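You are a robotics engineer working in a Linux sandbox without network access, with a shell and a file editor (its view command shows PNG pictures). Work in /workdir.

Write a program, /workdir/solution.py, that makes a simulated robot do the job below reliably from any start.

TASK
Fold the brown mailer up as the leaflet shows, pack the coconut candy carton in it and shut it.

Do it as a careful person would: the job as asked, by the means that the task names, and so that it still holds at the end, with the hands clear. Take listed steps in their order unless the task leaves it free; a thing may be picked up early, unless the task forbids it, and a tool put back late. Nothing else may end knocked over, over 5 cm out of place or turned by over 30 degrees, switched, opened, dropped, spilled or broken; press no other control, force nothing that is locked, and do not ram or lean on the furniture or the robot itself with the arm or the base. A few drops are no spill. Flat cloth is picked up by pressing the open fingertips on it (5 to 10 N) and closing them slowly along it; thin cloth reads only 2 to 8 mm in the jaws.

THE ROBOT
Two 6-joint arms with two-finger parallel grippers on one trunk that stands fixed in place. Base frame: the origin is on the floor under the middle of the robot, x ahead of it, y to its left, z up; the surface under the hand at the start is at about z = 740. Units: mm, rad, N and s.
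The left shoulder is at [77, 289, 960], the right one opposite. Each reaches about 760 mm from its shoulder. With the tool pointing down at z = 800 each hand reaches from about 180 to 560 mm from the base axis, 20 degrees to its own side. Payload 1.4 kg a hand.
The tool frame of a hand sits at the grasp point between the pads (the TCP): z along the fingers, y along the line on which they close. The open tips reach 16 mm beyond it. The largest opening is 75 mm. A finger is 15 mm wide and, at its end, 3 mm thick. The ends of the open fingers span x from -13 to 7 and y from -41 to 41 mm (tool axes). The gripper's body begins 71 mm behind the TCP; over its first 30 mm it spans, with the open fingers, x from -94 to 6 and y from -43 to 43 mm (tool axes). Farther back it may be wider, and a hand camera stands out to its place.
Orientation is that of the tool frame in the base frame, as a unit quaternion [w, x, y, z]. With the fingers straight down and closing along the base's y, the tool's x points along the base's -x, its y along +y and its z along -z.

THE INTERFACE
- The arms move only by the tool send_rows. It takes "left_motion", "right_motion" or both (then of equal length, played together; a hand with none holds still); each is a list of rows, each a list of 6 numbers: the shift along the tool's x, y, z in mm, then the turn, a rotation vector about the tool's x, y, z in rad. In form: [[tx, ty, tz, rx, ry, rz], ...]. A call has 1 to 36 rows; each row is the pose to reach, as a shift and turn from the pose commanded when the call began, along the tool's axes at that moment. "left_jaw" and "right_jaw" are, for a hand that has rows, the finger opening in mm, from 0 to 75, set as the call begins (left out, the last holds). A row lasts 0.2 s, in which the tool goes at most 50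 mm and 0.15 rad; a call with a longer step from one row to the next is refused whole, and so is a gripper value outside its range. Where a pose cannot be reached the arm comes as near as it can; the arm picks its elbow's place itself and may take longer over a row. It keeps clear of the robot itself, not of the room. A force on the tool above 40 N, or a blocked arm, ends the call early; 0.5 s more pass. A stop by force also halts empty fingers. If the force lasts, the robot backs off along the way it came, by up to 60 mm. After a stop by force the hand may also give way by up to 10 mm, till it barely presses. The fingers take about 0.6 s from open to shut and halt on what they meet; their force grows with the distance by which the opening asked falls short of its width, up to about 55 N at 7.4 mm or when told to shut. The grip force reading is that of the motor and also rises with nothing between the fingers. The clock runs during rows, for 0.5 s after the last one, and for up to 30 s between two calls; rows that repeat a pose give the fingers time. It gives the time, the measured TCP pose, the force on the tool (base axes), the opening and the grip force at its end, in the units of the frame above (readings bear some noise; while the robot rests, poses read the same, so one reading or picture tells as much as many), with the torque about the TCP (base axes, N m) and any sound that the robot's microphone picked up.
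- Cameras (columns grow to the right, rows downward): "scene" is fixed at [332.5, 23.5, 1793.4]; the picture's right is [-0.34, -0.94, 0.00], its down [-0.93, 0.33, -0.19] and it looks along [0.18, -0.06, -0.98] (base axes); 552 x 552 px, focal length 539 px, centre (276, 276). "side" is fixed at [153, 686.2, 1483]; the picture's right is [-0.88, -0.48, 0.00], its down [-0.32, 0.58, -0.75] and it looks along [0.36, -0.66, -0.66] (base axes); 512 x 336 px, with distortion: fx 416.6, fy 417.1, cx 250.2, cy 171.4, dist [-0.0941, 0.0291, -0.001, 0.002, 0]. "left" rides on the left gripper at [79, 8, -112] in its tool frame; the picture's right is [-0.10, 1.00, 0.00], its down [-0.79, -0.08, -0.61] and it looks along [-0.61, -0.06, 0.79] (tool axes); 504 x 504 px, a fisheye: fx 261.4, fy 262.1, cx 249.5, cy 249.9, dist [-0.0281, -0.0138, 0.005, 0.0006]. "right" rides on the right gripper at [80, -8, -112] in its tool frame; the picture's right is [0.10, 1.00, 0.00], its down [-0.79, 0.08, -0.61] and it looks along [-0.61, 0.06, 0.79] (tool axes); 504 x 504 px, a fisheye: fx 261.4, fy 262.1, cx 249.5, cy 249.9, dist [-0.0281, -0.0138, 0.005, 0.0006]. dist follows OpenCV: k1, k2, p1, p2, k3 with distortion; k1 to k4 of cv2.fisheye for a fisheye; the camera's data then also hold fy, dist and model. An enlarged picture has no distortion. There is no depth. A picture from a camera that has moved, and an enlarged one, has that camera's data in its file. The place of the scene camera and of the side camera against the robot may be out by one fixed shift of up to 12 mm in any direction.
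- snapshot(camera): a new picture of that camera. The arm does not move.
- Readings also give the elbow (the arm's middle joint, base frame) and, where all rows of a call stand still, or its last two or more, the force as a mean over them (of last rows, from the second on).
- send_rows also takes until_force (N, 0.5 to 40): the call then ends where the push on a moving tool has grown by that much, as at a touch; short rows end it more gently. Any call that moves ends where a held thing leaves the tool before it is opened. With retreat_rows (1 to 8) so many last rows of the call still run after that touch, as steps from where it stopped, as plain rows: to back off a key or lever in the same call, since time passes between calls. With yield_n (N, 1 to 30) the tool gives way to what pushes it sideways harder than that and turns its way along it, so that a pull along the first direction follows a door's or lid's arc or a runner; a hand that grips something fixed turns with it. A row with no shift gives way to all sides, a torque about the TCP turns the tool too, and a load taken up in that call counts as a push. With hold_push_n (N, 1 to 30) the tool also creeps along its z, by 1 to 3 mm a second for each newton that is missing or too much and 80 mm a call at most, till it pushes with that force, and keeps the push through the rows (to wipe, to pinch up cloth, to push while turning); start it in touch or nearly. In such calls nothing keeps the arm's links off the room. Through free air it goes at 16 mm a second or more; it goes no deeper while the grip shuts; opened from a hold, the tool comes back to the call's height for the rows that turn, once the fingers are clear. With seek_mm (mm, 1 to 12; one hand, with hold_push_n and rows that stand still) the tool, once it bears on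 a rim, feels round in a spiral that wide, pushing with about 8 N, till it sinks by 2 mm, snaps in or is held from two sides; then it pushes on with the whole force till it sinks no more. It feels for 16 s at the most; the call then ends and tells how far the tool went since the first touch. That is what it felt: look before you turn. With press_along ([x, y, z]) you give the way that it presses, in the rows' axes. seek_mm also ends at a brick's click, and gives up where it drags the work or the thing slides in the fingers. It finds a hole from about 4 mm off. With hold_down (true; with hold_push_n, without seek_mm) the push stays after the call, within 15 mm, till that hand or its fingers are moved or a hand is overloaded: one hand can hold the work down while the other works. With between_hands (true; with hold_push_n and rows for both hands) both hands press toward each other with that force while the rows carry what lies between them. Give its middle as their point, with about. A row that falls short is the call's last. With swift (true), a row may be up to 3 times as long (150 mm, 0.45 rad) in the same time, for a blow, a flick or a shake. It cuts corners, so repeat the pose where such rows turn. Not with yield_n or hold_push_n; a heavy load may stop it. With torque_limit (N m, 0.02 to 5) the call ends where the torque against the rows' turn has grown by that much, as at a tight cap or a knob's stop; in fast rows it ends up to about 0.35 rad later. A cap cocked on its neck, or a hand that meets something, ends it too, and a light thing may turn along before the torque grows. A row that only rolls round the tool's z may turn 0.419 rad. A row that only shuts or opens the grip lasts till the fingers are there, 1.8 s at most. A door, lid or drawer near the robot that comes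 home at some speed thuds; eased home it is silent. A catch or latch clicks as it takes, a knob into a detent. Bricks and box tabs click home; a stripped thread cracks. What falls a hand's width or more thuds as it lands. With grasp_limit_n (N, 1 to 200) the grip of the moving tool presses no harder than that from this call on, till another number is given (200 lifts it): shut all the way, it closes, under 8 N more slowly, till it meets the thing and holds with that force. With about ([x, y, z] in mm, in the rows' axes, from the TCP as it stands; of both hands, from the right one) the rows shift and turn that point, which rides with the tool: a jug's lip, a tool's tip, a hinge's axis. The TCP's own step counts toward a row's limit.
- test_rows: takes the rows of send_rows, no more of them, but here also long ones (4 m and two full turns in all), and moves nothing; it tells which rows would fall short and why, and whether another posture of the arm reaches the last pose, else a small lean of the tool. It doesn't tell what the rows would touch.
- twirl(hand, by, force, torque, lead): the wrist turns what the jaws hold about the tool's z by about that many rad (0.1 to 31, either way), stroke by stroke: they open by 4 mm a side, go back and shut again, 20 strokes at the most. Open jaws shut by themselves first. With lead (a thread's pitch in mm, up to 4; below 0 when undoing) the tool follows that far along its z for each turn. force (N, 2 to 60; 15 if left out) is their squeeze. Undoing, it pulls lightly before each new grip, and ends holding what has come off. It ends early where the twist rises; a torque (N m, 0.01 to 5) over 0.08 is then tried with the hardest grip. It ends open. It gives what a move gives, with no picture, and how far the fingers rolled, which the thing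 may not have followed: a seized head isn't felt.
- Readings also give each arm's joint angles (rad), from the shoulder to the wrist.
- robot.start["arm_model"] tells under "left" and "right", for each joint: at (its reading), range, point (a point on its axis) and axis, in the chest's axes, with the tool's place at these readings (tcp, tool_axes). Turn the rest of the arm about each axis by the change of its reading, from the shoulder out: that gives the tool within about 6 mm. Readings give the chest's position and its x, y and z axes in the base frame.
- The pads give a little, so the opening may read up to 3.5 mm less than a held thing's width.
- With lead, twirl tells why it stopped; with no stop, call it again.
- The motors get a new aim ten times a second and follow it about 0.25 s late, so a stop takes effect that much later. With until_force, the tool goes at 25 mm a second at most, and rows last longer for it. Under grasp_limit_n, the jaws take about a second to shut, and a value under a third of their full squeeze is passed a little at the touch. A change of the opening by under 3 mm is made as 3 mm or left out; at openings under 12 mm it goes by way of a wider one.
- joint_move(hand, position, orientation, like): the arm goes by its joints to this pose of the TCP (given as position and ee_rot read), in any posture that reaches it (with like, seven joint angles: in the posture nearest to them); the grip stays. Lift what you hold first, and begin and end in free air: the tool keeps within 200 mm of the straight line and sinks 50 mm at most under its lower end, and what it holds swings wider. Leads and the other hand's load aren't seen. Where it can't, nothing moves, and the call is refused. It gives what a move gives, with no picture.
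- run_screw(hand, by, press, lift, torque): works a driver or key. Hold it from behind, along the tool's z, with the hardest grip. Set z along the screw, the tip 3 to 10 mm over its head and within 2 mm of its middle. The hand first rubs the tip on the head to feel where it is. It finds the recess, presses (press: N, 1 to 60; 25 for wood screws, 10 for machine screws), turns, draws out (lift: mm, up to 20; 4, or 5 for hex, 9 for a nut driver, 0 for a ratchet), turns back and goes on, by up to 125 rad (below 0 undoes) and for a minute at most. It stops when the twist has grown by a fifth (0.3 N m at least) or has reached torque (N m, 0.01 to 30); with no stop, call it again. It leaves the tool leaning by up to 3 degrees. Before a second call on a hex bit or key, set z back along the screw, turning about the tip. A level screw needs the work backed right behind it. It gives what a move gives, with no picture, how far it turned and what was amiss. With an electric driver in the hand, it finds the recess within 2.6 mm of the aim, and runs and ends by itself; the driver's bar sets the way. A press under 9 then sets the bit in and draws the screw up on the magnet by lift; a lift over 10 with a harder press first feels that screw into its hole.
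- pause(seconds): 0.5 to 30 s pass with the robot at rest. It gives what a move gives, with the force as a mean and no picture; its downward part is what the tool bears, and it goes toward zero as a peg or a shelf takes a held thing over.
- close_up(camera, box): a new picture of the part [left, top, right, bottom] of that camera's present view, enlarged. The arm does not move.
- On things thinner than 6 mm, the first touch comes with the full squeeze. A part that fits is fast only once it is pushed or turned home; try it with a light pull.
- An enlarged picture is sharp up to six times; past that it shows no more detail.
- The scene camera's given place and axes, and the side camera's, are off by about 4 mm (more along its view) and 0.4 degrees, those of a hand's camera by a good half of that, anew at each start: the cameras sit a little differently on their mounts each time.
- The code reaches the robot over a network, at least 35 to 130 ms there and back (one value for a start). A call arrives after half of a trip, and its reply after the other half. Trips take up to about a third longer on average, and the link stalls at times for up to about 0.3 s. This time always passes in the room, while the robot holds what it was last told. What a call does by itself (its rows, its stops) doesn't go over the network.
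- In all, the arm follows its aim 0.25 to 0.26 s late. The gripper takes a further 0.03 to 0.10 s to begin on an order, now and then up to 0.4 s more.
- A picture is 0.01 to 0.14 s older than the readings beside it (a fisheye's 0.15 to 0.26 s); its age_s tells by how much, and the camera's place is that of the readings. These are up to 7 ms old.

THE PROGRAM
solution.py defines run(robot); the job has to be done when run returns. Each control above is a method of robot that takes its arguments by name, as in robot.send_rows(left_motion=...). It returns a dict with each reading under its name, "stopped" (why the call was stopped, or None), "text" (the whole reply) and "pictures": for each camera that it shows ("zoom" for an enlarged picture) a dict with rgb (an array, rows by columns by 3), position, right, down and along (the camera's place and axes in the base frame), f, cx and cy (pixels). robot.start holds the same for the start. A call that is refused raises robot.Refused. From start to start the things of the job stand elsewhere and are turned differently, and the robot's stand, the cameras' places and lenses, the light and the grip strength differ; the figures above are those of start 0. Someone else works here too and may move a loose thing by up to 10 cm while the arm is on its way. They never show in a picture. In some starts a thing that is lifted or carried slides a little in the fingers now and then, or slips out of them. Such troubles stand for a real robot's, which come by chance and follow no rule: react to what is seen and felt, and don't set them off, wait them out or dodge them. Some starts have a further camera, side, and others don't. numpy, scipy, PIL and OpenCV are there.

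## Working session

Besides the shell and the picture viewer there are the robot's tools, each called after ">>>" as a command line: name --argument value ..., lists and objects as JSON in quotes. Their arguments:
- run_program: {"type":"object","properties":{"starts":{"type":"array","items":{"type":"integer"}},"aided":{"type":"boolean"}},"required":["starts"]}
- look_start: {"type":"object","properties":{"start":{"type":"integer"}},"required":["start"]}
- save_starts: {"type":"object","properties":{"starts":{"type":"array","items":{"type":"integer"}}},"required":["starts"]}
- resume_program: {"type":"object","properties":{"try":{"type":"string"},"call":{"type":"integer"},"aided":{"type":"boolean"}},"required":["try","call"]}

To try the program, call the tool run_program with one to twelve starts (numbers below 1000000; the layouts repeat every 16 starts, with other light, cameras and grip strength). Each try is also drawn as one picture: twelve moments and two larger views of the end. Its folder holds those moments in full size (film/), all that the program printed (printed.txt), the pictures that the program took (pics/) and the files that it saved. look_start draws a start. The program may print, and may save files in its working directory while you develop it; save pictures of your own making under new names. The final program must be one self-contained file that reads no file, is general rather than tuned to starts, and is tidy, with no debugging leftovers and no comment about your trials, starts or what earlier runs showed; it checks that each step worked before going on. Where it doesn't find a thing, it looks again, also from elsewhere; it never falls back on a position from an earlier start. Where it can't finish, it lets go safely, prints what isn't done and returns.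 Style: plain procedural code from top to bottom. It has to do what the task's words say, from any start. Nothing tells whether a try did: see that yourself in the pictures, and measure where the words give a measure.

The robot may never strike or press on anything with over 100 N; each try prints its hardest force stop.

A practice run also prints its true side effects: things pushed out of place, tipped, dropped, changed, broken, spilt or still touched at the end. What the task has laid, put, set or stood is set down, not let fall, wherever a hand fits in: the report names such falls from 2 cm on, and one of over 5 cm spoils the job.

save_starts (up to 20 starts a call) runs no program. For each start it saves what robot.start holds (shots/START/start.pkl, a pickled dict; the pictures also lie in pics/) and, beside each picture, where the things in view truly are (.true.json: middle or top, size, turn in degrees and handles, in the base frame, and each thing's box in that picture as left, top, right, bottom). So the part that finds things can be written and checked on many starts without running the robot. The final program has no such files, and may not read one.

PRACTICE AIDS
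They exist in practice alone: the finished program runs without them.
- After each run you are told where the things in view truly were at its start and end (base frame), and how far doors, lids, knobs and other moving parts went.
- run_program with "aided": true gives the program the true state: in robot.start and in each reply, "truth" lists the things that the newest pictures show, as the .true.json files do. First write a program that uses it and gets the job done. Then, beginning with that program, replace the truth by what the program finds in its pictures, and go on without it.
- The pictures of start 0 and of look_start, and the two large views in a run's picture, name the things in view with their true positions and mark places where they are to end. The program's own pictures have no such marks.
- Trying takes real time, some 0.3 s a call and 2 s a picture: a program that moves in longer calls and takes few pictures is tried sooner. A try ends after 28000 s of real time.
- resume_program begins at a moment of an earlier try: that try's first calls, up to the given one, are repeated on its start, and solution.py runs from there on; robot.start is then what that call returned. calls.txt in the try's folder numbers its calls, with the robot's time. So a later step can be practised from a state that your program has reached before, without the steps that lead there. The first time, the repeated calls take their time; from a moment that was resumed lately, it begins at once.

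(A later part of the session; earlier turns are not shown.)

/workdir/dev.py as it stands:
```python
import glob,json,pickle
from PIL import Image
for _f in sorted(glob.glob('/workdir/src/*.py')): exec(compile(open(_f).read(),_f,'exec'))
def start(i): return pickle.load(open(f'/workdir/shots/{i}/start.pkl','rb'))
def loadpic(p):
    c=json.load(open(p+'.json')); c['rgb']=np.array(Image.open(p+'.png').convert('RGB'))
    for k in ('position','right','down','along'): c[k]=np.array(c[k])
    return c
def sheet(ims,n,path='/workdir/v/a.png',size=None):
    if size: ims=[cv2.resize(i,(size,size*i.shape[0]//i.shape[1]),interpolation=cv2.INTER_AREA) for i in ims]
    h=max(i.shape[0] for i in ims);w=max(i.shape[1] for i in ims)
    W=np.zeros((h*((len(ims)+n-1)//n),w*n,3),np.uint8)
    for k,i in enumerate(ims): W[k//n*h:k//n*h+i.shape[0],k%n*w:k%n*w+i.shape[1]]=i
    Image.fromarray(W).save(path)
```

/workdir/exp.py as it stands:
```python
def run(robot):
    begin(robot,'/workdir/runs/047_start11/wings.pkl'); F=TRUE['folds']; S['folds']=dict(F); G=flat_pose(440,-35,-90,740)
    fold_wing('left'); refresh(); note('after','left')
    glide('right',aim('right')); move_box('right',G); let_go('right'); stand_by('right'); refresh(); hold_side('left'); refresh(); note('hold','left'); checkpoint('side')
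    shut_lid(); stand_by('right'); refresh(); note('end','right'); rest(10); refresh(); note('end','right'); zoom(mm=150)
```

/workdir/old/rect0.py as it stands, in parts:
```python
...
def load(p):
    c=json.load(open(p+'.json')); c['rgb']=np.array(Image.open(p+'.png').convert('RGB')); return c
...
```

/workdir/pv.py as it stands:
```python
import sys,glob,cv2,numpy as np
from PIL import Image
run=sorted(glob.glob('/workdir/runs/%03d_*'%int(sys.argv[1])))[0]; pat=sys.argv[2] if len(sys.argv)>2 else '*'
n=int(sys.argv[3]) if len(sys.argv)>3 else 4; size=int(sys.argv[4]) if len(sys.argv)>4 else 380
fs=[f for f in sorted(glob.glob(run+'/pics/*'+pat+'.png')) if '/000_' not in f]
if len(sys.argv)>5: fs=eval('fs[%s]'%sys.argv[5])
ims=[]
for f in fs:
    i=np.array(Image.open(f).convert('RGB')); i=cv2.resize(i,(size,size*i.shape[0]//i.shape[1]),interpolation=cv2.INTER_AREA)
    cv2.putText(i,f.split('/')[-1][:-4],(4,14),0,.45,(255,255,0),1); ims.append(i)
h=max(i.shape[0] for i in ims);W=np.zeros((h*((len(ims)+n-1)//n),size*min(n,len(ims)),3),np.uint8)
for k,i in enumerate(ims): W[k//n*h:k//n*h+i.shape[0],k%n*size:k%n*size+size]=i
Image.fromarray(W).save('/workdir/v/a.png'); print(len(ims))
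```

>>> resume_program --try "047_start11" --call 340 --aided true

```text
start 11: the program ran to its end; ended at 592 s after 42 calls; force stops 0; side effects: none; picture: runs/048_start11/film.png
truly, at the start (base frame, mm): brown mailer middle [443.0, 19.0, 741.0], turned -85.0 degrees; coconut candy carton middle [644.0, -161.0, 756.0], turned 1.0 degrees; brown mailer inside top [447.0, 19.0, 743.0], turned -85.0 degrees; brown mailer right front ear middle [367.0, -105.0, 741.0], turned to -0.0 degrees (shut 90.0, open 0.0); brown mailer left front ear middle [346.0, 126.0, 741.0], turned to -0.0 degrees (shut 90.0, open 0.0); brown mailer right wall top middle [456.0, -136.0, 741.0], turned to 0.0 degrees (shut 90.0, open 0.0); brown mailer right inner wall middle [459.0, -167.0, 741.0], turned to 0.0 degrees (shut 90.0, open 0.0); brown mailer left outer wall middle [432.0, 141.0, 741.0], turned to -0.0 degrees (shut 90.0, open 0.0); brown mailer right outer wall middle [454.0, -103.0, 741.0], turned to -0.0 degrees (shut 90.0, open 0.0); brown mailer left wall top middle [429.0, 173.0, 741.0], turned to 0.0 degrees (shut 90.0, open 0.0); brown mailer left inner wall middle [426.0, 204.0, 741.0], turned to 0.0 degrees (shut 90.0, open 0.0); brown mailer front wall middle [355.0, 11.0, 741.0], turned to -0.0 degrees (shut 90.0, open 0.0); brown mailer left back ear middle [519.0, 142.0, 741.0], turned to 0.0 degrees (shut 90.0, open 0.0); brown mailer right back ear middle [539.0, -89.0, 741.0], turned to 0.0 degrees (shut 90.0, open 0.0); brown mailer back wall middle [530.0, 26.0, 741.0], turned to -0.0 degrees (shut 90.0, open 0.0); brown mailer left lid wing middle [608.0, 137.0, 741.0], turned to 0.0 degrees (shut 90.0, open 0.0)
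truly, at the end (base frame, mm): brown mailer middle [424.0, -32.0, 741.0], turned -90.0 degrees; coconut candy carton middle [421.0, -31.0, 759.0], turned 91.0 degrees; brown mailer left wall top middle [424.0, 58.0, 799.0], turned to 94.2 degrees (shut 90.0, open 0.0); brown mailer left outer wall middle [424.0, 61.0, 771.0], turned to 89.5 degrees (shut 90.0, open 0.0); brown mailer left lid wing middle [424.0, 50.0, 776.0], turned to 88.9 degrees (shut 90.0, open 0.0); brown mailer left front ear middle [391.0, 58.0, 770.0], turned to 89.5 degrees (shut 90.0, open 0.0); brown mailer left inner wall middle [424.0, 54.0, 770.0], turned to 85.1 degrees (shut 90.0, open 0.0); brown mailer right wall top middle [423.0, -122.0, 800.0], turned to 88.9 degrees (shut 90.0, open 0.0); brown mailer right front ear middle [389.0, -122.0, 770.0], turned to 89.5 degrees (shut 90.0, open 0.0); brown mailer right outer wall middle [423.0, -126.0, 771.0], turned to 89.5 degrees (shut 90.0, open 0.0); brown mailer right inner wall middle [423.0, -119.0, 771.0], turned to 90.4 degrees (shut 90.0, open 0.0); brown mailer lid middle [424.0, -32.0, 797.0], turned to 91.0 degrees (shut 90.0, open 0.0); brown mailer right lid wing middle [423.0, -113.0, 776.0], turned to 92.3 degrees (shut 90.0, open 0.0); brown mailer tuck flap middle [367.0, -32.0, 769.0], turned to 88.6 degrees (shut 90.0, open 0.0); brown mailer front wall middle [364.0, -32.0, 770.0], turned to 89.1 degrees (shut 90.0, open 0.0); brown mailer back wall middle [482.0, -33.0, 771.0], turned to 91.3 degrees (shut 90.0, open 0.0)
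truly, parts that move: brown mailer right front ear turns from 90 (shut) to 0 (open) degrees: -0 at the start, -0 to 89.5 on the way, 89.5 at the end; brown mailer left front ear turns from 90 (shut) to 0 (open) degrees: -0 at the start, -0 to 89.5 on the way, 89.5 at the end; brown mailer right wall top turns from 90 (shut) to 0 (open) degrees: 0 at the start, 0 to 89 on the way, 88.9 at the end; brown mailer right inner wall turns from 90 (shut) to 0 (open) degrees: 0 at the start, 0 to 90.4 on the way, 90.4 at the end; brown mailer left outer wall turns from 90 (shut) to 0 (open) degrees: -0 at the start, -0 to 89.6 on the way, 89.5 at the end; brown mailer right outer wall turns from 90 (shut) to 0 (open) degrees: -0 at the start, -0 to 89.5 on the way, 89.5 at the end; brown mailer left wall top turns from 90 (shut) to 0 (open) degrees: 0 at the start, 0 to 94.3 on the way, 94.2 at the end; brown mailer left inner wall turns from 90 (shut) to 0 (open) degrees: 0 at the start, 0 to 85.1 on the way, 85.1 at the end
half l -81,38,112.5 F-4,3,-2 Rfe=90 Lfe=90 Rtop=89 Rinner=90 Louter=90 Router=90 Ltop=94 Linner=85 front=89 Lbe=90 Rbe=90 back=89 Lwing=87 Rwing=92 lid=-6 tuck=83 443,-3,742 -92
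round l -68,67,121.3 F-6,-7,3 back=88 Lwing=94 lid=-22 448,-8,741 -95
pinched 8.3 l -42,55,117.0 F-2,-1,3 Lwing=142 lid=-14 448,-9,741 -95
held l -43,54,115.6 F-2,-2,3  
after l -162,39,144.4 F-1,1,-3 back=89 Lwing=88 lid=-3 447,-8,741 -94
hold l -93,-20,55.7 F-0,0,20  434,-28,741 -87
== side call 362 t 550
engaged r 11,32,150.9 F-0,-0,4 lid=5 tuck=118 
narrow r 14,28,133.1 F-1,5,1 lid=13 tuck=136 
lid 30 r 18,-11,113.3 F-2,5,1 back=91 lid=35 tuck=134 427,-32,742 -91
lid 50 r 17,-22,98.1 F-2,2,3 lid=47 
lid 63 r 16,-25,88.6 F1,-1,4 lid=53 tuck=136 
lid 71 r 16,-24,82.0 F1,-1,5 lid=55 428,-32,742 -90
rolled r 15,-30,84.1 F3,-3,4 lid=64 tuck=129 428,-32,741 -90
pressed r 17,-49,54.4 F1,-2,10 Lwing=89 lid=91 tuck=89 424,-32,741 -90
end r 237,-46,150.0 F1,4,-1  
end r 235,-47,150.3 F-0,3,-1
```

```bash
cd /workdir
cp exp.py old/exp_048.py; cp src/70_shut.py old/70_shut_048.py; python pv.py 48 zoom 2 500 -1:
```

```text
1
```

View /workdir/v/a.png

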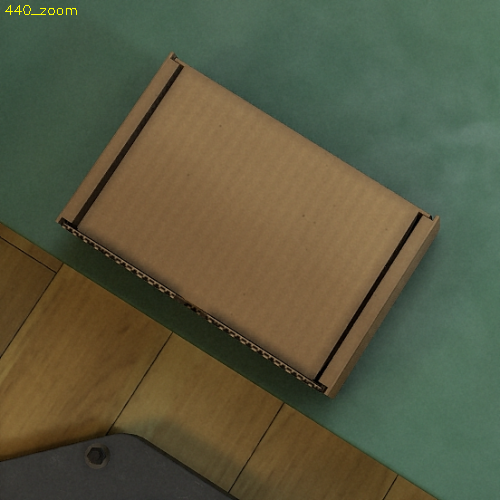

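```bash
cd /workdir; ls runs | tr '\n' ' '; ls runs/017_start11 old; cat top2.py; grep -n "^def run" -B45 -A40 runs/017_start11/solution.py 2>/dev/null | tail -90
```

```text
002_start0 003_start4 004_start11 005_start11 006_start11 007_start11 008_start11 009_start11 010_start11 011_start11 012_start11 012_start3 013_start11 014_start11 015_start11 016_start11 017_start11 018_start11 019_start11 020_start11 021_start11 022_start11 023_start11 024_start11 025_start11 026_start11 027_start11 028_start11 029_start11 030_start11 031_start11 032_start11 033_start11 034_start11 035_start11 036_start11 037_start11 038_start11 039_start11 040_start11 041_start11 042_start11 043_start11 044_start11 045_start11 046_start11 047_start11 048_start11 old:
70_shut_048.py
cal1.py
cal2.py
exp_030.py
exp_048.py
rect0.py

runs/017_start11:
calls.txt
film
film.png
pics
placed.pkl
pried.pkl
printed.txt
solution.py
from dev import *
ims=[]
for i in range(16):
    st=start(i); c=st['pictures']['scene']
    xs=np.arange(900,50,-2.6); ys=np.arange(600,-500,-2.6)
    X,Y=np.meshgrid(xs,ys,indexing='ij'); P=np.stack([X,Y,0*X+740],-1)
    uv=project(c,camera_pose(c),P).astype(np.float32)
    im=cv2.remap(c['rgb'],uv[...,0],uv[...,1],cv2.INTER_LINEAR)
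    px=lambda x,y:(int((600-y)/2.6),int((900-x)/2.6))
    for x in range(200,900,200): cv2.line(im,px(x,600),px(x,-500),(255,255,255),1) if x==400 else cv2.line(im,px(x,20),px(x,-20),(255,255,255),1)
    cv2.line(im,px(900,0),px(50,0),(255,255,255),1)
    cv2.circle(im,px(400,80),int(254/2.6),(255,0,0),1)
    cv2.putText(im,str(i),(4,20),0,.7,(255,255,0),2); ims.append(im)
sheet(ims,4)
637-class Counting:
638-    def __init__(s,robot,n=0): s.r=robot; s.n=n; s.start=robot.start; s.Refused=robot.Refused; s.read(robot.start)
639-    def read(s,r):
640-        for t in r.get('truth',[]):
641-            if 'now' in t and t['name'].startswith('brown mailer'):
642-                k=t['name'][13:]; TRUE['folds'][NAMES.get(k,'tuck' if 'tuck' in k else k)]=t['now']
643-            elif t['name']=='brown mailer': TRUE['box']=t
644-            elif t['name']=='coconut candy carton': TRUE['carton']=t
645-    def __getattr__(s,k):
646-        def f(**a):
647-            s.n+=1; r=getattr(s.r,k)(**a); s.read(r)
648-            w=[l for l in r['text'].split('\n') if 'sound' in l.lower() or 'click' in l or 'thud' in l]
649-            if w: print('   HEARD',s.n,w)
650-            return r
651-        return f
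652-def begin(robot,state=None):
653-    if state:
654-        d,t,n,st=pickle.load(open(state,'rb')); S.update(d); TRUE.update(t); S['robot']=Counting(robot,n); S['robot'].start=st; S['reply']=robot.start; return
655-    S.update(robot=Counting(robot), reply=robot.start, arm={h: make_arm(robot.start, h) for h in HANDS}, sent={}, aim={}, lead={}, trim={}, push={h:NO_PUSH for h in HANDS})
656-    for h in HANDS: take_stock(h,angles(h))
657-def checkpoint(name):
658-    pickle.dump(({k:v for k,v in S.items() if k not in('robot','fit')},TRUE,S['robot'].n,S['robot'].start),open(name+'.pkl','wb')); print('== %s call %d t %.0f'%(name,S['robot'].n,S['reply']['time']))
659-def tool(z, x):
660-    z = np.array(z, float); z /= np.linalg.norm(z); x = np.array(x, float); x -= z * (x @ z); x /= np.linalg.norm(x)
661-    return np.array([x, np.cross(z, x), z]).T
662-def at(p, R, y=0):
663-    return S["box"] @ frame(p, R) @ frame((0, -y, 0))
664-def true_box():
665-    t = TRUE['box']; return flat_pose(t["centre"][0], t["centre"][1], t["yaw"], 740)
666-SEEN={}
667-def note(tag,*rest):
668-    if len(rest)!=1 or rest[0] not in HANDS: print(tag,*rest); return
669-    h=rest[0]; t=TRUE.get('box'); ch={k:round(v) for k,v in TRUE['folds'].items() if abs(v-SEEN.get(k,0))>0.9}; SEEN.update(ch)
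670-    short=lambda k:k.replace('right ','R').replace('left ','L').replace('front ear','fe').replace('back ear','be')
671-    b='%d,%d,%d %d'%(*t['centre'],t['yaw'])+(' tilt %d'%t['tilt'] if t['tilt'] else '') if t else ''
672-    if b==SEEN.get('box'): b=''
673-    else: SEEN['box']=b
674-    print(tag,h[0],'%.0f,%.0f,%.1f'%tuple(tip_on_box(h)),'F%.0f,%.0f,%.0f'%tuple(np.array(S["reply"][h+"_wrist_force"])@S["box"][:3,:3]),' '.join(f'{short(k)}={v}' for k,v in ch.items()),b)
675-def zoom(p=(0, 0, 30), mm=180, cam="scene"):
676-    c = S["robot"].start["pictures"][cam]
677-    P = carry(S["box"], p); u, v = project(c, camera_pose(c), P); r = mm * c["f"] / np.linalg.norm(P - c["position"])
678-    H, W = c["rgb"].shape[:2]
679-    return S["robot"].close_up(camera=cam, box=[int(max(0, u - r)), int(max(0, v - r)), int(min(W, u + r)), int(min(H, v + r))])["pictures"]["zoom"]
680-def lean(az,t):
681-    a,t=np.radians(az),np.radians(t);return np.array((-np.cos(a)*np.sin(t),-np.sin(a)*np.sin(t),-np.cos(t)))
682:def run(robot):
683-    begin(robot,'/workdir/runs/014_start11/turned.pkl'); S['edge']=362
684-    for k in range(4):
685-        slide_blank(flat_pose(440,0,0,740)); S['box']=true_box(); note('slid','left')
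686-        if abs(yaw_of(S['box']))<3: break
687-    checkpoint('placed')
688-    H=frame((0,18,4),attitude(-90,40,180))
689-    glide_both({'left':[on_box((0,285,50),attitude(90,15,180))],'right':[raised(S['box']@H,25)]}); press_on('right',S['box']@H,14); note('hold','right')
690-    hinge=np.array([0,59,1.5])
691-    pry_up('left',hinge,90,180,222.3,1.4,4,45); rest(2); note('rest','left'); checkpoint('pried')
692-    zoom((0,100,50),220,'side')
```

```bash
cd /workdir; tail -12 runs/048_start11/calls.txt | cut -c1-150; ls runs/048_start11/pics | tail -12; python - <<'E'
from dev import *
for i in range(16):
    st=start(i); p=st['pictures']['scene']; print(i,np.round(p['position']),np.round(p['along'],2),p['rgb'].shape,round(p['f']),p.get('model'),'side' in st['pictures'],np.round(st['chest position']))
print(st.keys())
E
```

```text
371 563.8 s send_rows
372 564.9 s send_rows
373 567.3 s send_rows
374 569.4 s send_rows
375 571.2 s send_rows
376 575.9 s pause
377 577.7 s send_rows
378 580.8 s send_rows
379 580.9 s snapshot
380 591.5 s pause
381 591.7 s snapshot
382 591.8 s close_up
408_scene.json
408_scene.png
413_scene.json
413_scene.png
419_scene.json
419_scene.png
437_scene.json
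437_scene.png
439_scene.json
439_scene.png
440_zoom.json
440_zoom.png
0 [ 332.   24. 1793.] [ 0.2 -0.1 -1. ] (552, 552, 3) 539 None True [ -0.   0. 960.]
1 [ 187. -185. 1768.] [ 0.2  0.2 -0.9] (552, 552, 3) 468 None True [  0.   0. 960.]
2 [ 515. -383. 1768.] [-0.   0.4 -0.9] (552, 552, 3) 648 None True [ -0.   0. 960.]
3 [ 593.  -24. 1875.] [-0.  -0.1 -1. ] (552, 552, 3) 414 None True [  0.  -0. 960.]
4 [ 314.  173. 1863.] [ 0.2 -0.1 -1. ] (552, 552, 3) 617 None True [  0.  -0. 960.]
5 [ 332. -167. 1789.] [ 0.2  0.2 -1. ] (552, 552, 3) 548 None True [  0.   0. 960.]
6 [  90.  -68. 1707.] [ 0.3  0.1 -0.9] (552, 552, 3) 577 None True [ -0.   0. 960.]
7 [ 398. -309. 1750.] [ 0.1  0.4 -0.9] (552, 552, 3) 607 None True [ -0.   0. 960.]
8 [ 259. -106. 1774.] [ 0.1  0.2 -1. ] (552, 552, 3) 426 None True [ -0.   0. 960.]
9 [ 252. -232. 1809.] [ 0.2  0.3 -0.9] (552, 552, 3) 666 None True [ -0.  -0. 960.]
10 [ 174. -148. 1789.] [ 0.4  0.1 -0.9] (552, 552, 3) 526 None True [ -0.  -0. 960.]
11 [ 368. -199. 1738.] [ 0.2  0.1 -1. ] (552, 552, 3) 620 None True [ -0.   0. 960.]
12 [ 235. -130. 1696.] [ 0.2  0.2 -1. ] (552, 552, 3) 597 None True [ -0.   0. 960.]
13 [ 330.  150. 1811.] [ 0.1 -0.2 -1. ] (552, 552, 3) 439 None True [  0.  -0. 960.]
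14 [ 220.  -64. 1782.] [ 0.2  0.2 -1. ] (552, 552, 3) 462 None True [ -0.   0. 960.]
15 [ 216.  798. 1366.] [ 0.3 -0.7 -0.6] (552, 552, 3) 541 None True [  0.  -0. 960.]
dict_keys(['stopped', 'text', 'time', 'left_position', 'left_ee_rot', 'left_wrist_force', 'left_wrist_torque', 'left_finger_gap', 'left_grip_force', 'left_joint angles', 'left_elbow', 'right_position', 'right_ee_rot', 'right_wrist_force', 'right_wrist_torque', 'right_finger_gap', 'right_grip_force', 'right_joint angles', 'right_elbow', 'chest position', 'chest axes', 'pictures', 'arm_model'])
```

>>> save_starts --starts '[16,17,18,19,20,21,22,23,24,25,26,27,28,29,30,31,47,63,79,95]'

```text
shots/16: start.pkl, pics/000_scene.true.json, pics/000_right.true.json, pics/000_left.true.json, pics/000_side.true.json
shots/17: start.pkl, pics/000_scene.true.json, pics/000_right.true.json, pics/000_left.true.json, pics/000_side.true.json
shots/18: start.pkl, pics/000_scene.true.json, pics/000_right.true.json, pics/000_left.true.json, pics/000_side.true.json
shots/19: start.pkl, pics/000_scene.true.json, pics/000_right.true.json, pics/000_left.true.json, pics/000_side.true.json
shots/20: start.pkl, pics/000_scene.true.json, pics/000_right.true.json, pics/000_left.true.json, pics/000_side.true.json
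shots/21: start.pkl, pics/000_scene.true.json, pics/000_right.true.json, pics/000_left.true.json, pics/000_side.true.json
shots/22: start.pkl, pics/000_scene.true.json, pics/000_right.true.json, pics/000_left.true.json, pics/000_side.true.json
shots/23: start.pkl, pics/000_scene.true.json, pics/000_right.true.json, pics/000_left.true.json, pics/000_side.true.json
shots/24: start.pkl, pics/000_scene.true.json, pics/000_right.true.json, pics/000_left.true.json, pics/000_side.true.json
shots/25: start.pkl, pics/000_scene.true.json, pics/000_right.true.json, pics/000_left.true.json, pics/000_side.true.json
shots/26: start.pkl, pics/000_scene.true.json, pics/000_right.true.json, pics/000_left.true.json, pics/000_side.true.json
shots/27: start.pkl, pics/000_scene.true.json, pics/000_right.true.json, pics/000_left.true.json, pics/000_side.true.json
shots/28: start.pkl, pics/000_scene.true.json, pics/000_right.true.json, pics/000_left.true.json, pics/000_side.true.json
shots/29: start.pkl, pics/000_scene.true.json, pics/000_right.true.json, pics/000_left.true.json, pics/000_side.true.json
shots/30: start.pkl, pics/000_scene.true.json, pics/000_right.true.json, pics/000_left.true.json, pics/000_side.true.json
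shots/31: start.pkl, pics/000_scene.true.json, pics/000_right.true.json, pics/000_left.true.json, pics/000_side.true.json
shots/47: start.pkl, pics/000_scene.true.json, pics/000_right.true.json, pics/000_left.true.json, pics/000_side.true.json
shots/63: start.pkl, pics/000_scene.true.json, pics/000_right.true.json, pics/000_left.true.json, pics/000_side.true.json
shots/79: start.pkl, pics/000_scene.true.json, pics/000_right.true.json, pics/000_left.true.json, pics/000_side.true.json
shots/95: start.pkl, pics/000_scene.true.json, pics/000_right.true.json, pics/000_left.true.json, pics/000_side.true.json
```

```bash
cd /workdir; sed -n '/^def run/,$p' runs/012_start3/solution.py; cat runs/012_start3/printed.txt | cut -c1-200 | head -30; cat cal5.py | head -40; python top2.py
```

```text
def run(robot):
    begin(robot); rng=np.random.default_rng(1); D=[]
    for h in HANDS:
        s=SIDE[h]; jump(h,solve_arm(S['arm'][h],frame((380,s*230,900),down()),angles(h))[0])
    for k in range(45):
        cmd={}; 
        for h in HANDS:
            s=SIDE[h]
            if k%3==0:
                for _ in range(50):
                    T=frame((rng.uniform(330,500),s*rng.uniform(170,300),rng.uniform(850,950)),tool(lean(s*rng.uniform(60,200),rng.uniform(0,50)),(-1,s*rng.uniform(-.3,3),0)))
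                    q,m,t=solve_arm(S['arm'][h],T,S['aim'][h])
                    if m+t<1: break
            else: q=S['aim'][h]+np.radians(rng.choice([-1,1],6)*rng.uniform(3,6,6))
            n=6 if k%3==0 else 3
            cmd[h]=[S['aim'][h]+(q-S['aim'][h])*(i+1)/n for i in range(n)]
        q0={h:angles(h) for h in HANDS}
        ok=send(cmd); q1={h:angles(h) for h in HANDS}; r1=S['reply']; rest(1.0)
        for h in HANDS:
            S['aim'][h]=cmd[h][-1]
            if ok: D.append(dict(h=h,q0=q0[h],cmd=cmd[h][-1],q1=q1[h],q2=angles(h),F=S['reply'][h+'_wrist_force'],M=S['reply'][h+'_wrist_torque']))
            else: jump(h,angles(h))
    pickle.dump((D,{h:S['arm'][h] for h in HANDS}),open('free.pkl','wb'))
from dev import *
import time,types
st=start(11);L=pickle.load(open('runs/006_start11/cal.pkl','rb'))
B=flat_pose(443,19,-85,740)
S.update(robot=types.SimpleNamespace(start=st),arm={})
views={};tips={}
t=time.time()
for h in HANDS:
    views[h]=[];prev=None;pics=[]
    for l in L:
        if l['h']!=h: continue
        c=l['pic'];f=fit_camera(c,inverse(B)@camera_pose(c),(30,20,12,6,3,3));pics.append(c)
        if f: views[h].append((l['q'],np.zeros(6) if prev is None else np.clip((l['q']-prev)/0.02,-1,1),*f))
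        prev=l['q']
    A=make_arm(st,h);tips[h]=(c,find_fingertips(pics,A['camera']));print(len(views[h]),tips[h][1]-project(c,A['camera'],FINGERTIPS))
print(time.time()-t)
B2=calibrate(views,tips,B);print(time.time()-t,B2[:3,3],yaw_of(B2),np.sqrt((S['fit'].fun**2).mean()));print(S['fit'].x[:54].reshape(2,-1))
pickle.dump(S['arm'],open('arm11.pkl','wb'))
full=dict(S['arm'])
for sub in (slice(0,8),slice(8,16),slice(0,12)):
    B3=calibrate({h:views[h][sub] for h in HANDS},tips,B)
    for h in HANDS:
        e=np.array([(inverse(B3)@tip_pose(S['arm'][h],v[0]))[:3,3]-(inverse(B2)@tip_pose(full[h],v[0]))[:3,3] for v in views[h]]);print(sub,h,np.sqrt((e**2).mean(0)),abs(e).max(0),B3[:3,3])
for h in HANDS: full[h]['foot']=B@inverse(B2)@full[h]['foot']
pickle.dump(full,open('arm11.pkl','wb'))
```

View /workdir/v/a.png

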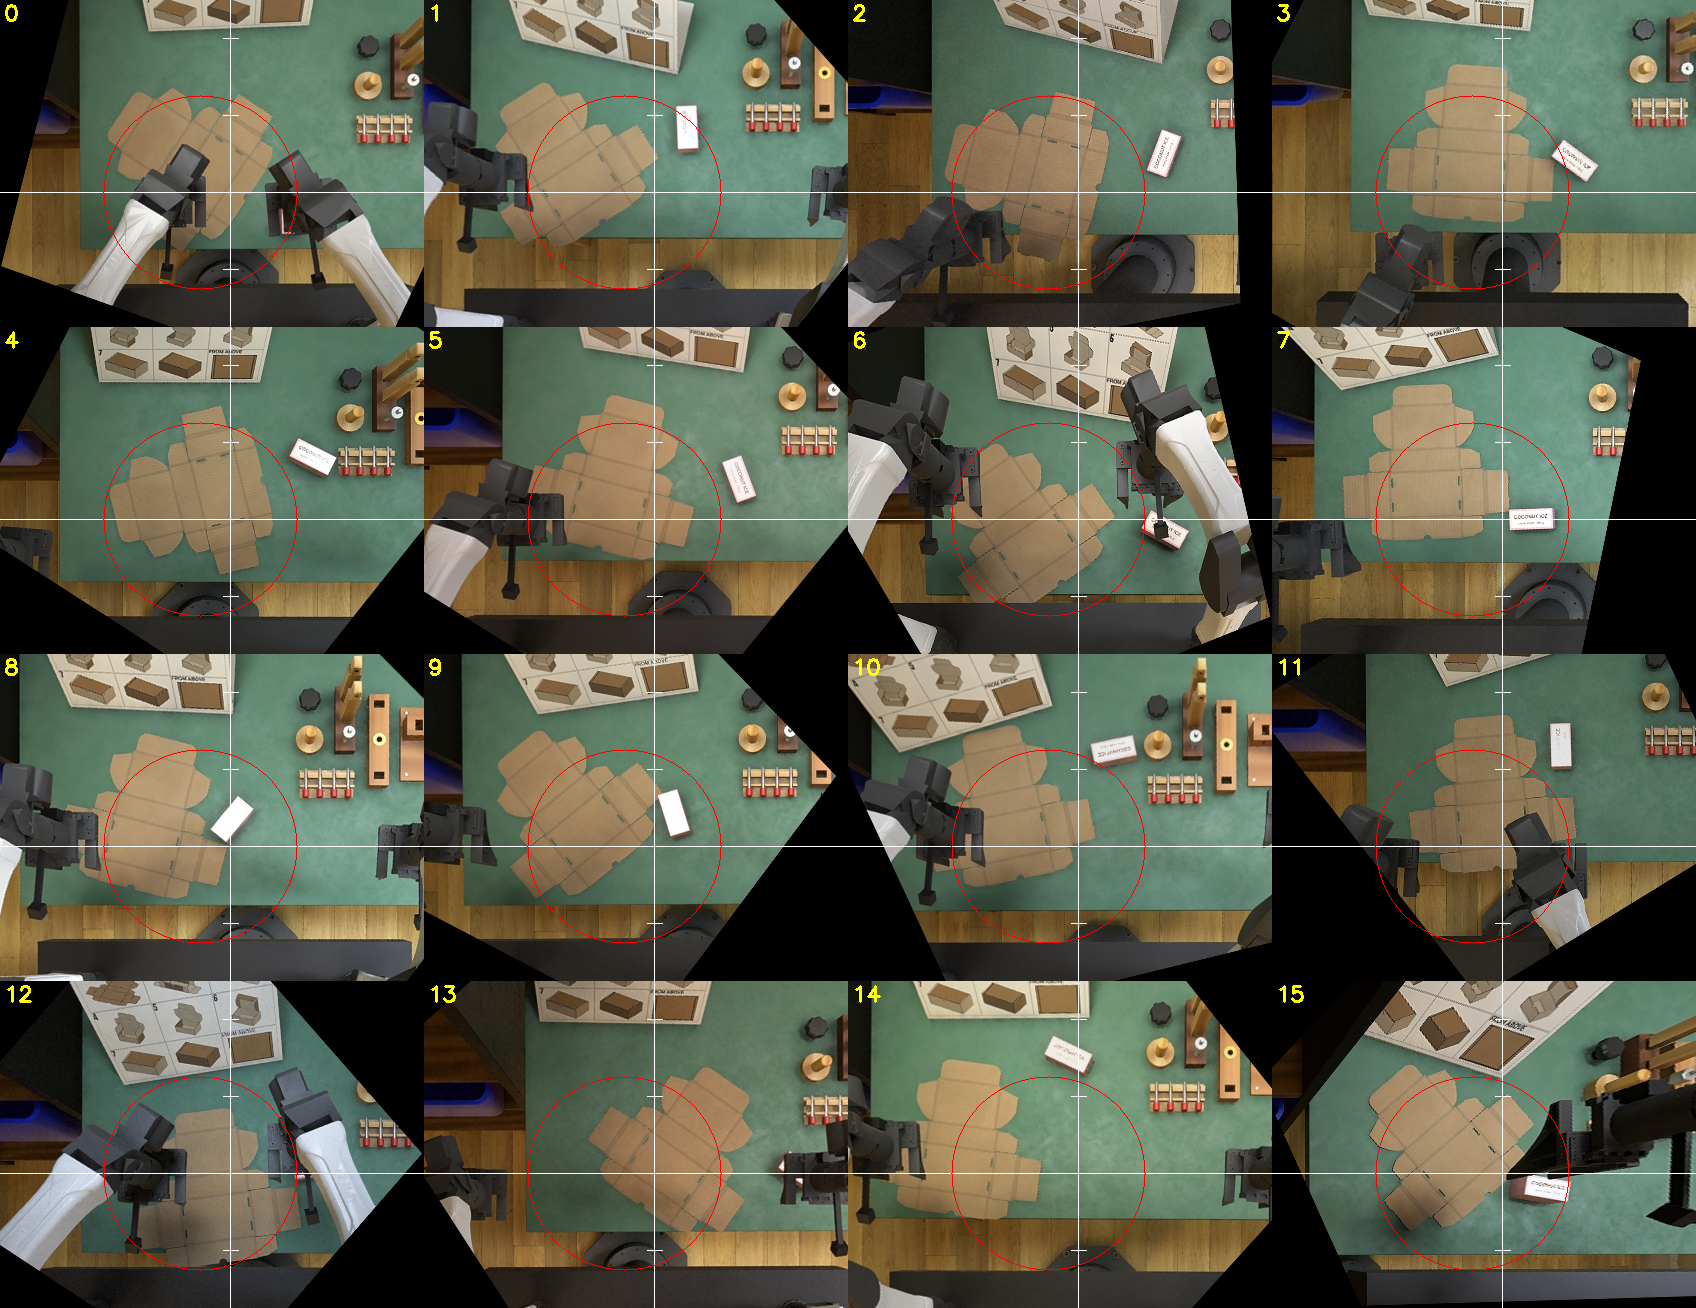

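```bash
cd /workdir; cat > /tmp/t.py <<'E'
import sys; sys.path.insert(0,'/workdir')
from dev import *
def truth(i):
    out={}
    for f in glob.glob(f'/workdir/shots/{i}/pics/*.true.json'):
        j=json.load(open(f)); j=j if isinstance(j,list) else j.get('things',j)
        for t in j: out[t['name']]=t
    return out
for i in list(range(16,32))+[47,63,79,95]:
    st=start(i); p=st['pictures']['scene']; t=truth(i); t0=truth(i%16)
    g=lambda t,n:(t[n]['centre'][:2],t[n]['yaw']) if n in t else None
    print(i,np.round(p['position']),round(p['f']),'side' in st['pictures'],g(t,'brown mailer'),g(t0,'brown mailer'),g(t,'coconut candy carton'),np.round(st['left_position']),np.round(st['right_position']))
print([(k,v.get('centre'),v.get('size'),v.get('foot_top_z')) for k,v in truth(10).items() if 'mailer' not in k])
for i in range(16): print(i,[(k,v.get('centre'),v.get('size'),v.get('yaw'),v.get('foot_top_z')) for k,v in truth(i).items() if 'leaf' in k])
E
python /tmp/t.py; sed -n '/^def run/,$p' runs/006_start11/solution.py
```

```text
16 [ 307.   70. 1791.] 535 True ([446.0, 54.0], -34.0) ([446.0, 54.0], -34.0) ([342.0, -154.0], 0.0) [309. 122. 950.] [ 311. -122.  951.]
17 [ 720. -193. 1790.] 698 True ([432.0, 208.0], -57.0) ([432.0, 208.0], -57.0) ([576.0, -78.0], 2.0) [324. 230. 950.] [ 297. -398.  947.]
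18 [ 268. -210. 1790.] 457 True ([447.0, 73.0], -14.0) ([447.0, 73.0], -14.0) ([507.0, -212.0], -21.0) [306. 128. 951.] [ 265. -461. 1013.]
19 [ 296.  367. 1742.] 497 True ([446.0, 87.0], -94.0) ([446.0, 87.0], -94.0) ([486.0, -180.0], -126.0) [255. 471. 980.] [ 298. -145. 1011.]
20 [ 159. -162. 2123.] 758 True ([486.0, 28.0], 13.0) ([486.0, 28.0], 13.0) ([567.0, -205.0], -117.0) [358. 170. 951.] [ 255. -475.  977.]
21 [ 320.  253. 2040.] 758 True ([438.0, 118.0], -105.0) ([438.0, 118.0], -105.0) ([505.0, -218.0], -159.0) [351. 178. 950.] [ 259.  -76. 1007.]
22 [ 260.  -35. 1753.] 531 True ([319.0, 108.0], -55.0) ([319.0, 108.0], -55.0) ([356.0, -225.0], -119.0) [341. 199. 950.] [ 260.  -71. 1001.]
23 [ 397.  -49. 1824.] 526 True ([473.0, 204.0], -88.0) ([473.0, 204.0], -88.0) ([409.0, -76.0], -88.0) [363. 344. 950.] [ 383. -441.  945.]
24 [ 159. -110. 1764.] 485 True ([402.0, 228.0], -104.0) ([402.0, 228.0], -104.0) ([464.0, -8.0], -40.0) [348. 336. 950.] [ 393. -410.  942.]
25 [ 313. -145. 1840.] 666 True ([439.0, 176.0], -51.0) ([439.0, 176.0], -51.0) ([478.0, -54.0], 17.0) [331. 218. 987.] [ 373. -448.  950.]
26 [ 399. -245. 1794.] 718 True ([442.0, 178.0], -78.0) ([442.0, 178.0], -78.0) ([654.0, -92.0], 102.0) [328. 224. 992.] [ 292. -417.  947.]
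27 [ 449. -294. 1723.] 476 True ([443.0, 19.0], -85.0) ([443.0, 19.0], -85.0) ([644.0, -161.0], 1.0) [315. 119. 980.] [ 361. -224.  949.]
28 [ 233. -132. 1792.] 624 True ([287.0, 41.0], -82.0) ([287.0, 41.0], -82.0) ([444.0, -179.0], 9.0) [303. 145. 978.] [ 257. -471.  978.]
29 [ 219.  112. 1812.] 514 True ([409.0, -20.0], -125.0) ([409.0, -20.0], -125.0) ([400.0, -361.0], -125.0) [372. 449. 951.] [ 333. -287.  985.]
30 [ 217.  223. 2150.] 649 True ([420.0, 320.0], -98.0) ([420.0, 320.0], -98.0) ([710.0, 30.0], -115.0) [330. 319. 950.] [ 314. -355.  949.]
31 [ 719.  -78. 1706.] 520 True ([438.0, 109.0], -49.0) ([438.0, 109.0], -49.0) ([363.0, -82.0], -100.0) [347. 187. 951.] [266. -57. 950.]
47 [ 570.  -83. 1742.] 493 True ([438.0, 109.0], -49.0) ([438.0, 109.0], -49.0) ([363.0, -82.0], -100.0) [339. 204. 951.] [262. -76. 989.]
63 [ 160.   22. 1719.] 541 True ([438.0, 109.0], -49.0) ([438.0, 109.0], -49.0) ([363.0, -82.0], -100.0) [374. 252. 951.] [323. -81. 951.]
79 [ 638.  231. 1741.] 484 True ([438.0, 109.0], -49.0) ([438.0, 109.0], -49.0) ([363.0, -82.0], -100.0) [289. 170. 998.] [261. -78. 989.]
95 [ 647.  152. 1747.] 554 True ([438.0, 109.0], -49.0) ([438.0, 109.0], -49.0) ([363.0, -82.0], -100.0) [ 321.  233. 1002.] [319. -96. 951.]
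[('coconut candy carton', [654.0, -92.0, 756.0], [110.0, 52.0, 32.0], [740.0, 772.0]), ('cross pin', [561.0, -268.0, 754.0], [18.0, 18.0, 76.0], [745.0, 763.0])]
0 []
1 []
2 []
3 []
4 []
5 []
6 []
7 []
8 []
9 []
10 []
11 []
12 []
13 []
14 []
15 []
def run(robot):
    begin(robot)
    log=[]
    rng=np.random.default_rng(1)
    for h in HANDS:
        sg=SIDE[h]; o=OTHER[h]
        jump(o,solve_arm(S['arm'][o],frame([300,-sg*380,960],down(0)),angles(o))[0])
        jump(h,solve_arm(S['arm'][h],frame([350,sg*150,900],down(0)),angles(h))[0])
        n=0
        while n<20:
            p=[rng.uniform(300,520),sg*rng.uniform(-60,200),rng.uniform(800,900)]
            R=about('z',sg*rng.uniform(-90,0))@about('y',-rng.uniform(0,45))@about('z',sg*rng.uniform(-100,100))@down()
            q,m,t=solve_arm(S['arm'][h],frame(p,R),angles(h))
            if m>0.5 or t>1: continue
            n+=1
            path=[S['aim'][h]+(q-S['aim'][h])*(k+1)/12 for k in range(12)]
            if min(tip_pose(S['arm'][h],x)[2,3] for x in path)<785: n-=1; continue
            d=q-S['aim'][h]
            send({h:with_lead(h,path)}); a=angles(h); rest()
            print(h,np.degrees(d).round(),np.degrees(angles(h)-q).round(2),tip(h)[:3,3]-p)
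            r=robot.snapshot(camera=h)
            log.append(dict(h=h,q=angles(h),qc=q+S['lead'][h],r={k:v for k,v in S['reply'].items() if k!='pictures'},pic=r['pictures'][h]))
        jump(h,solve_arm(S['arm'][h],frame([350,sg*150,900],down(0)),angles(h))[0])
    pickle.dump(log,open('cal.pkl','wb'))
```

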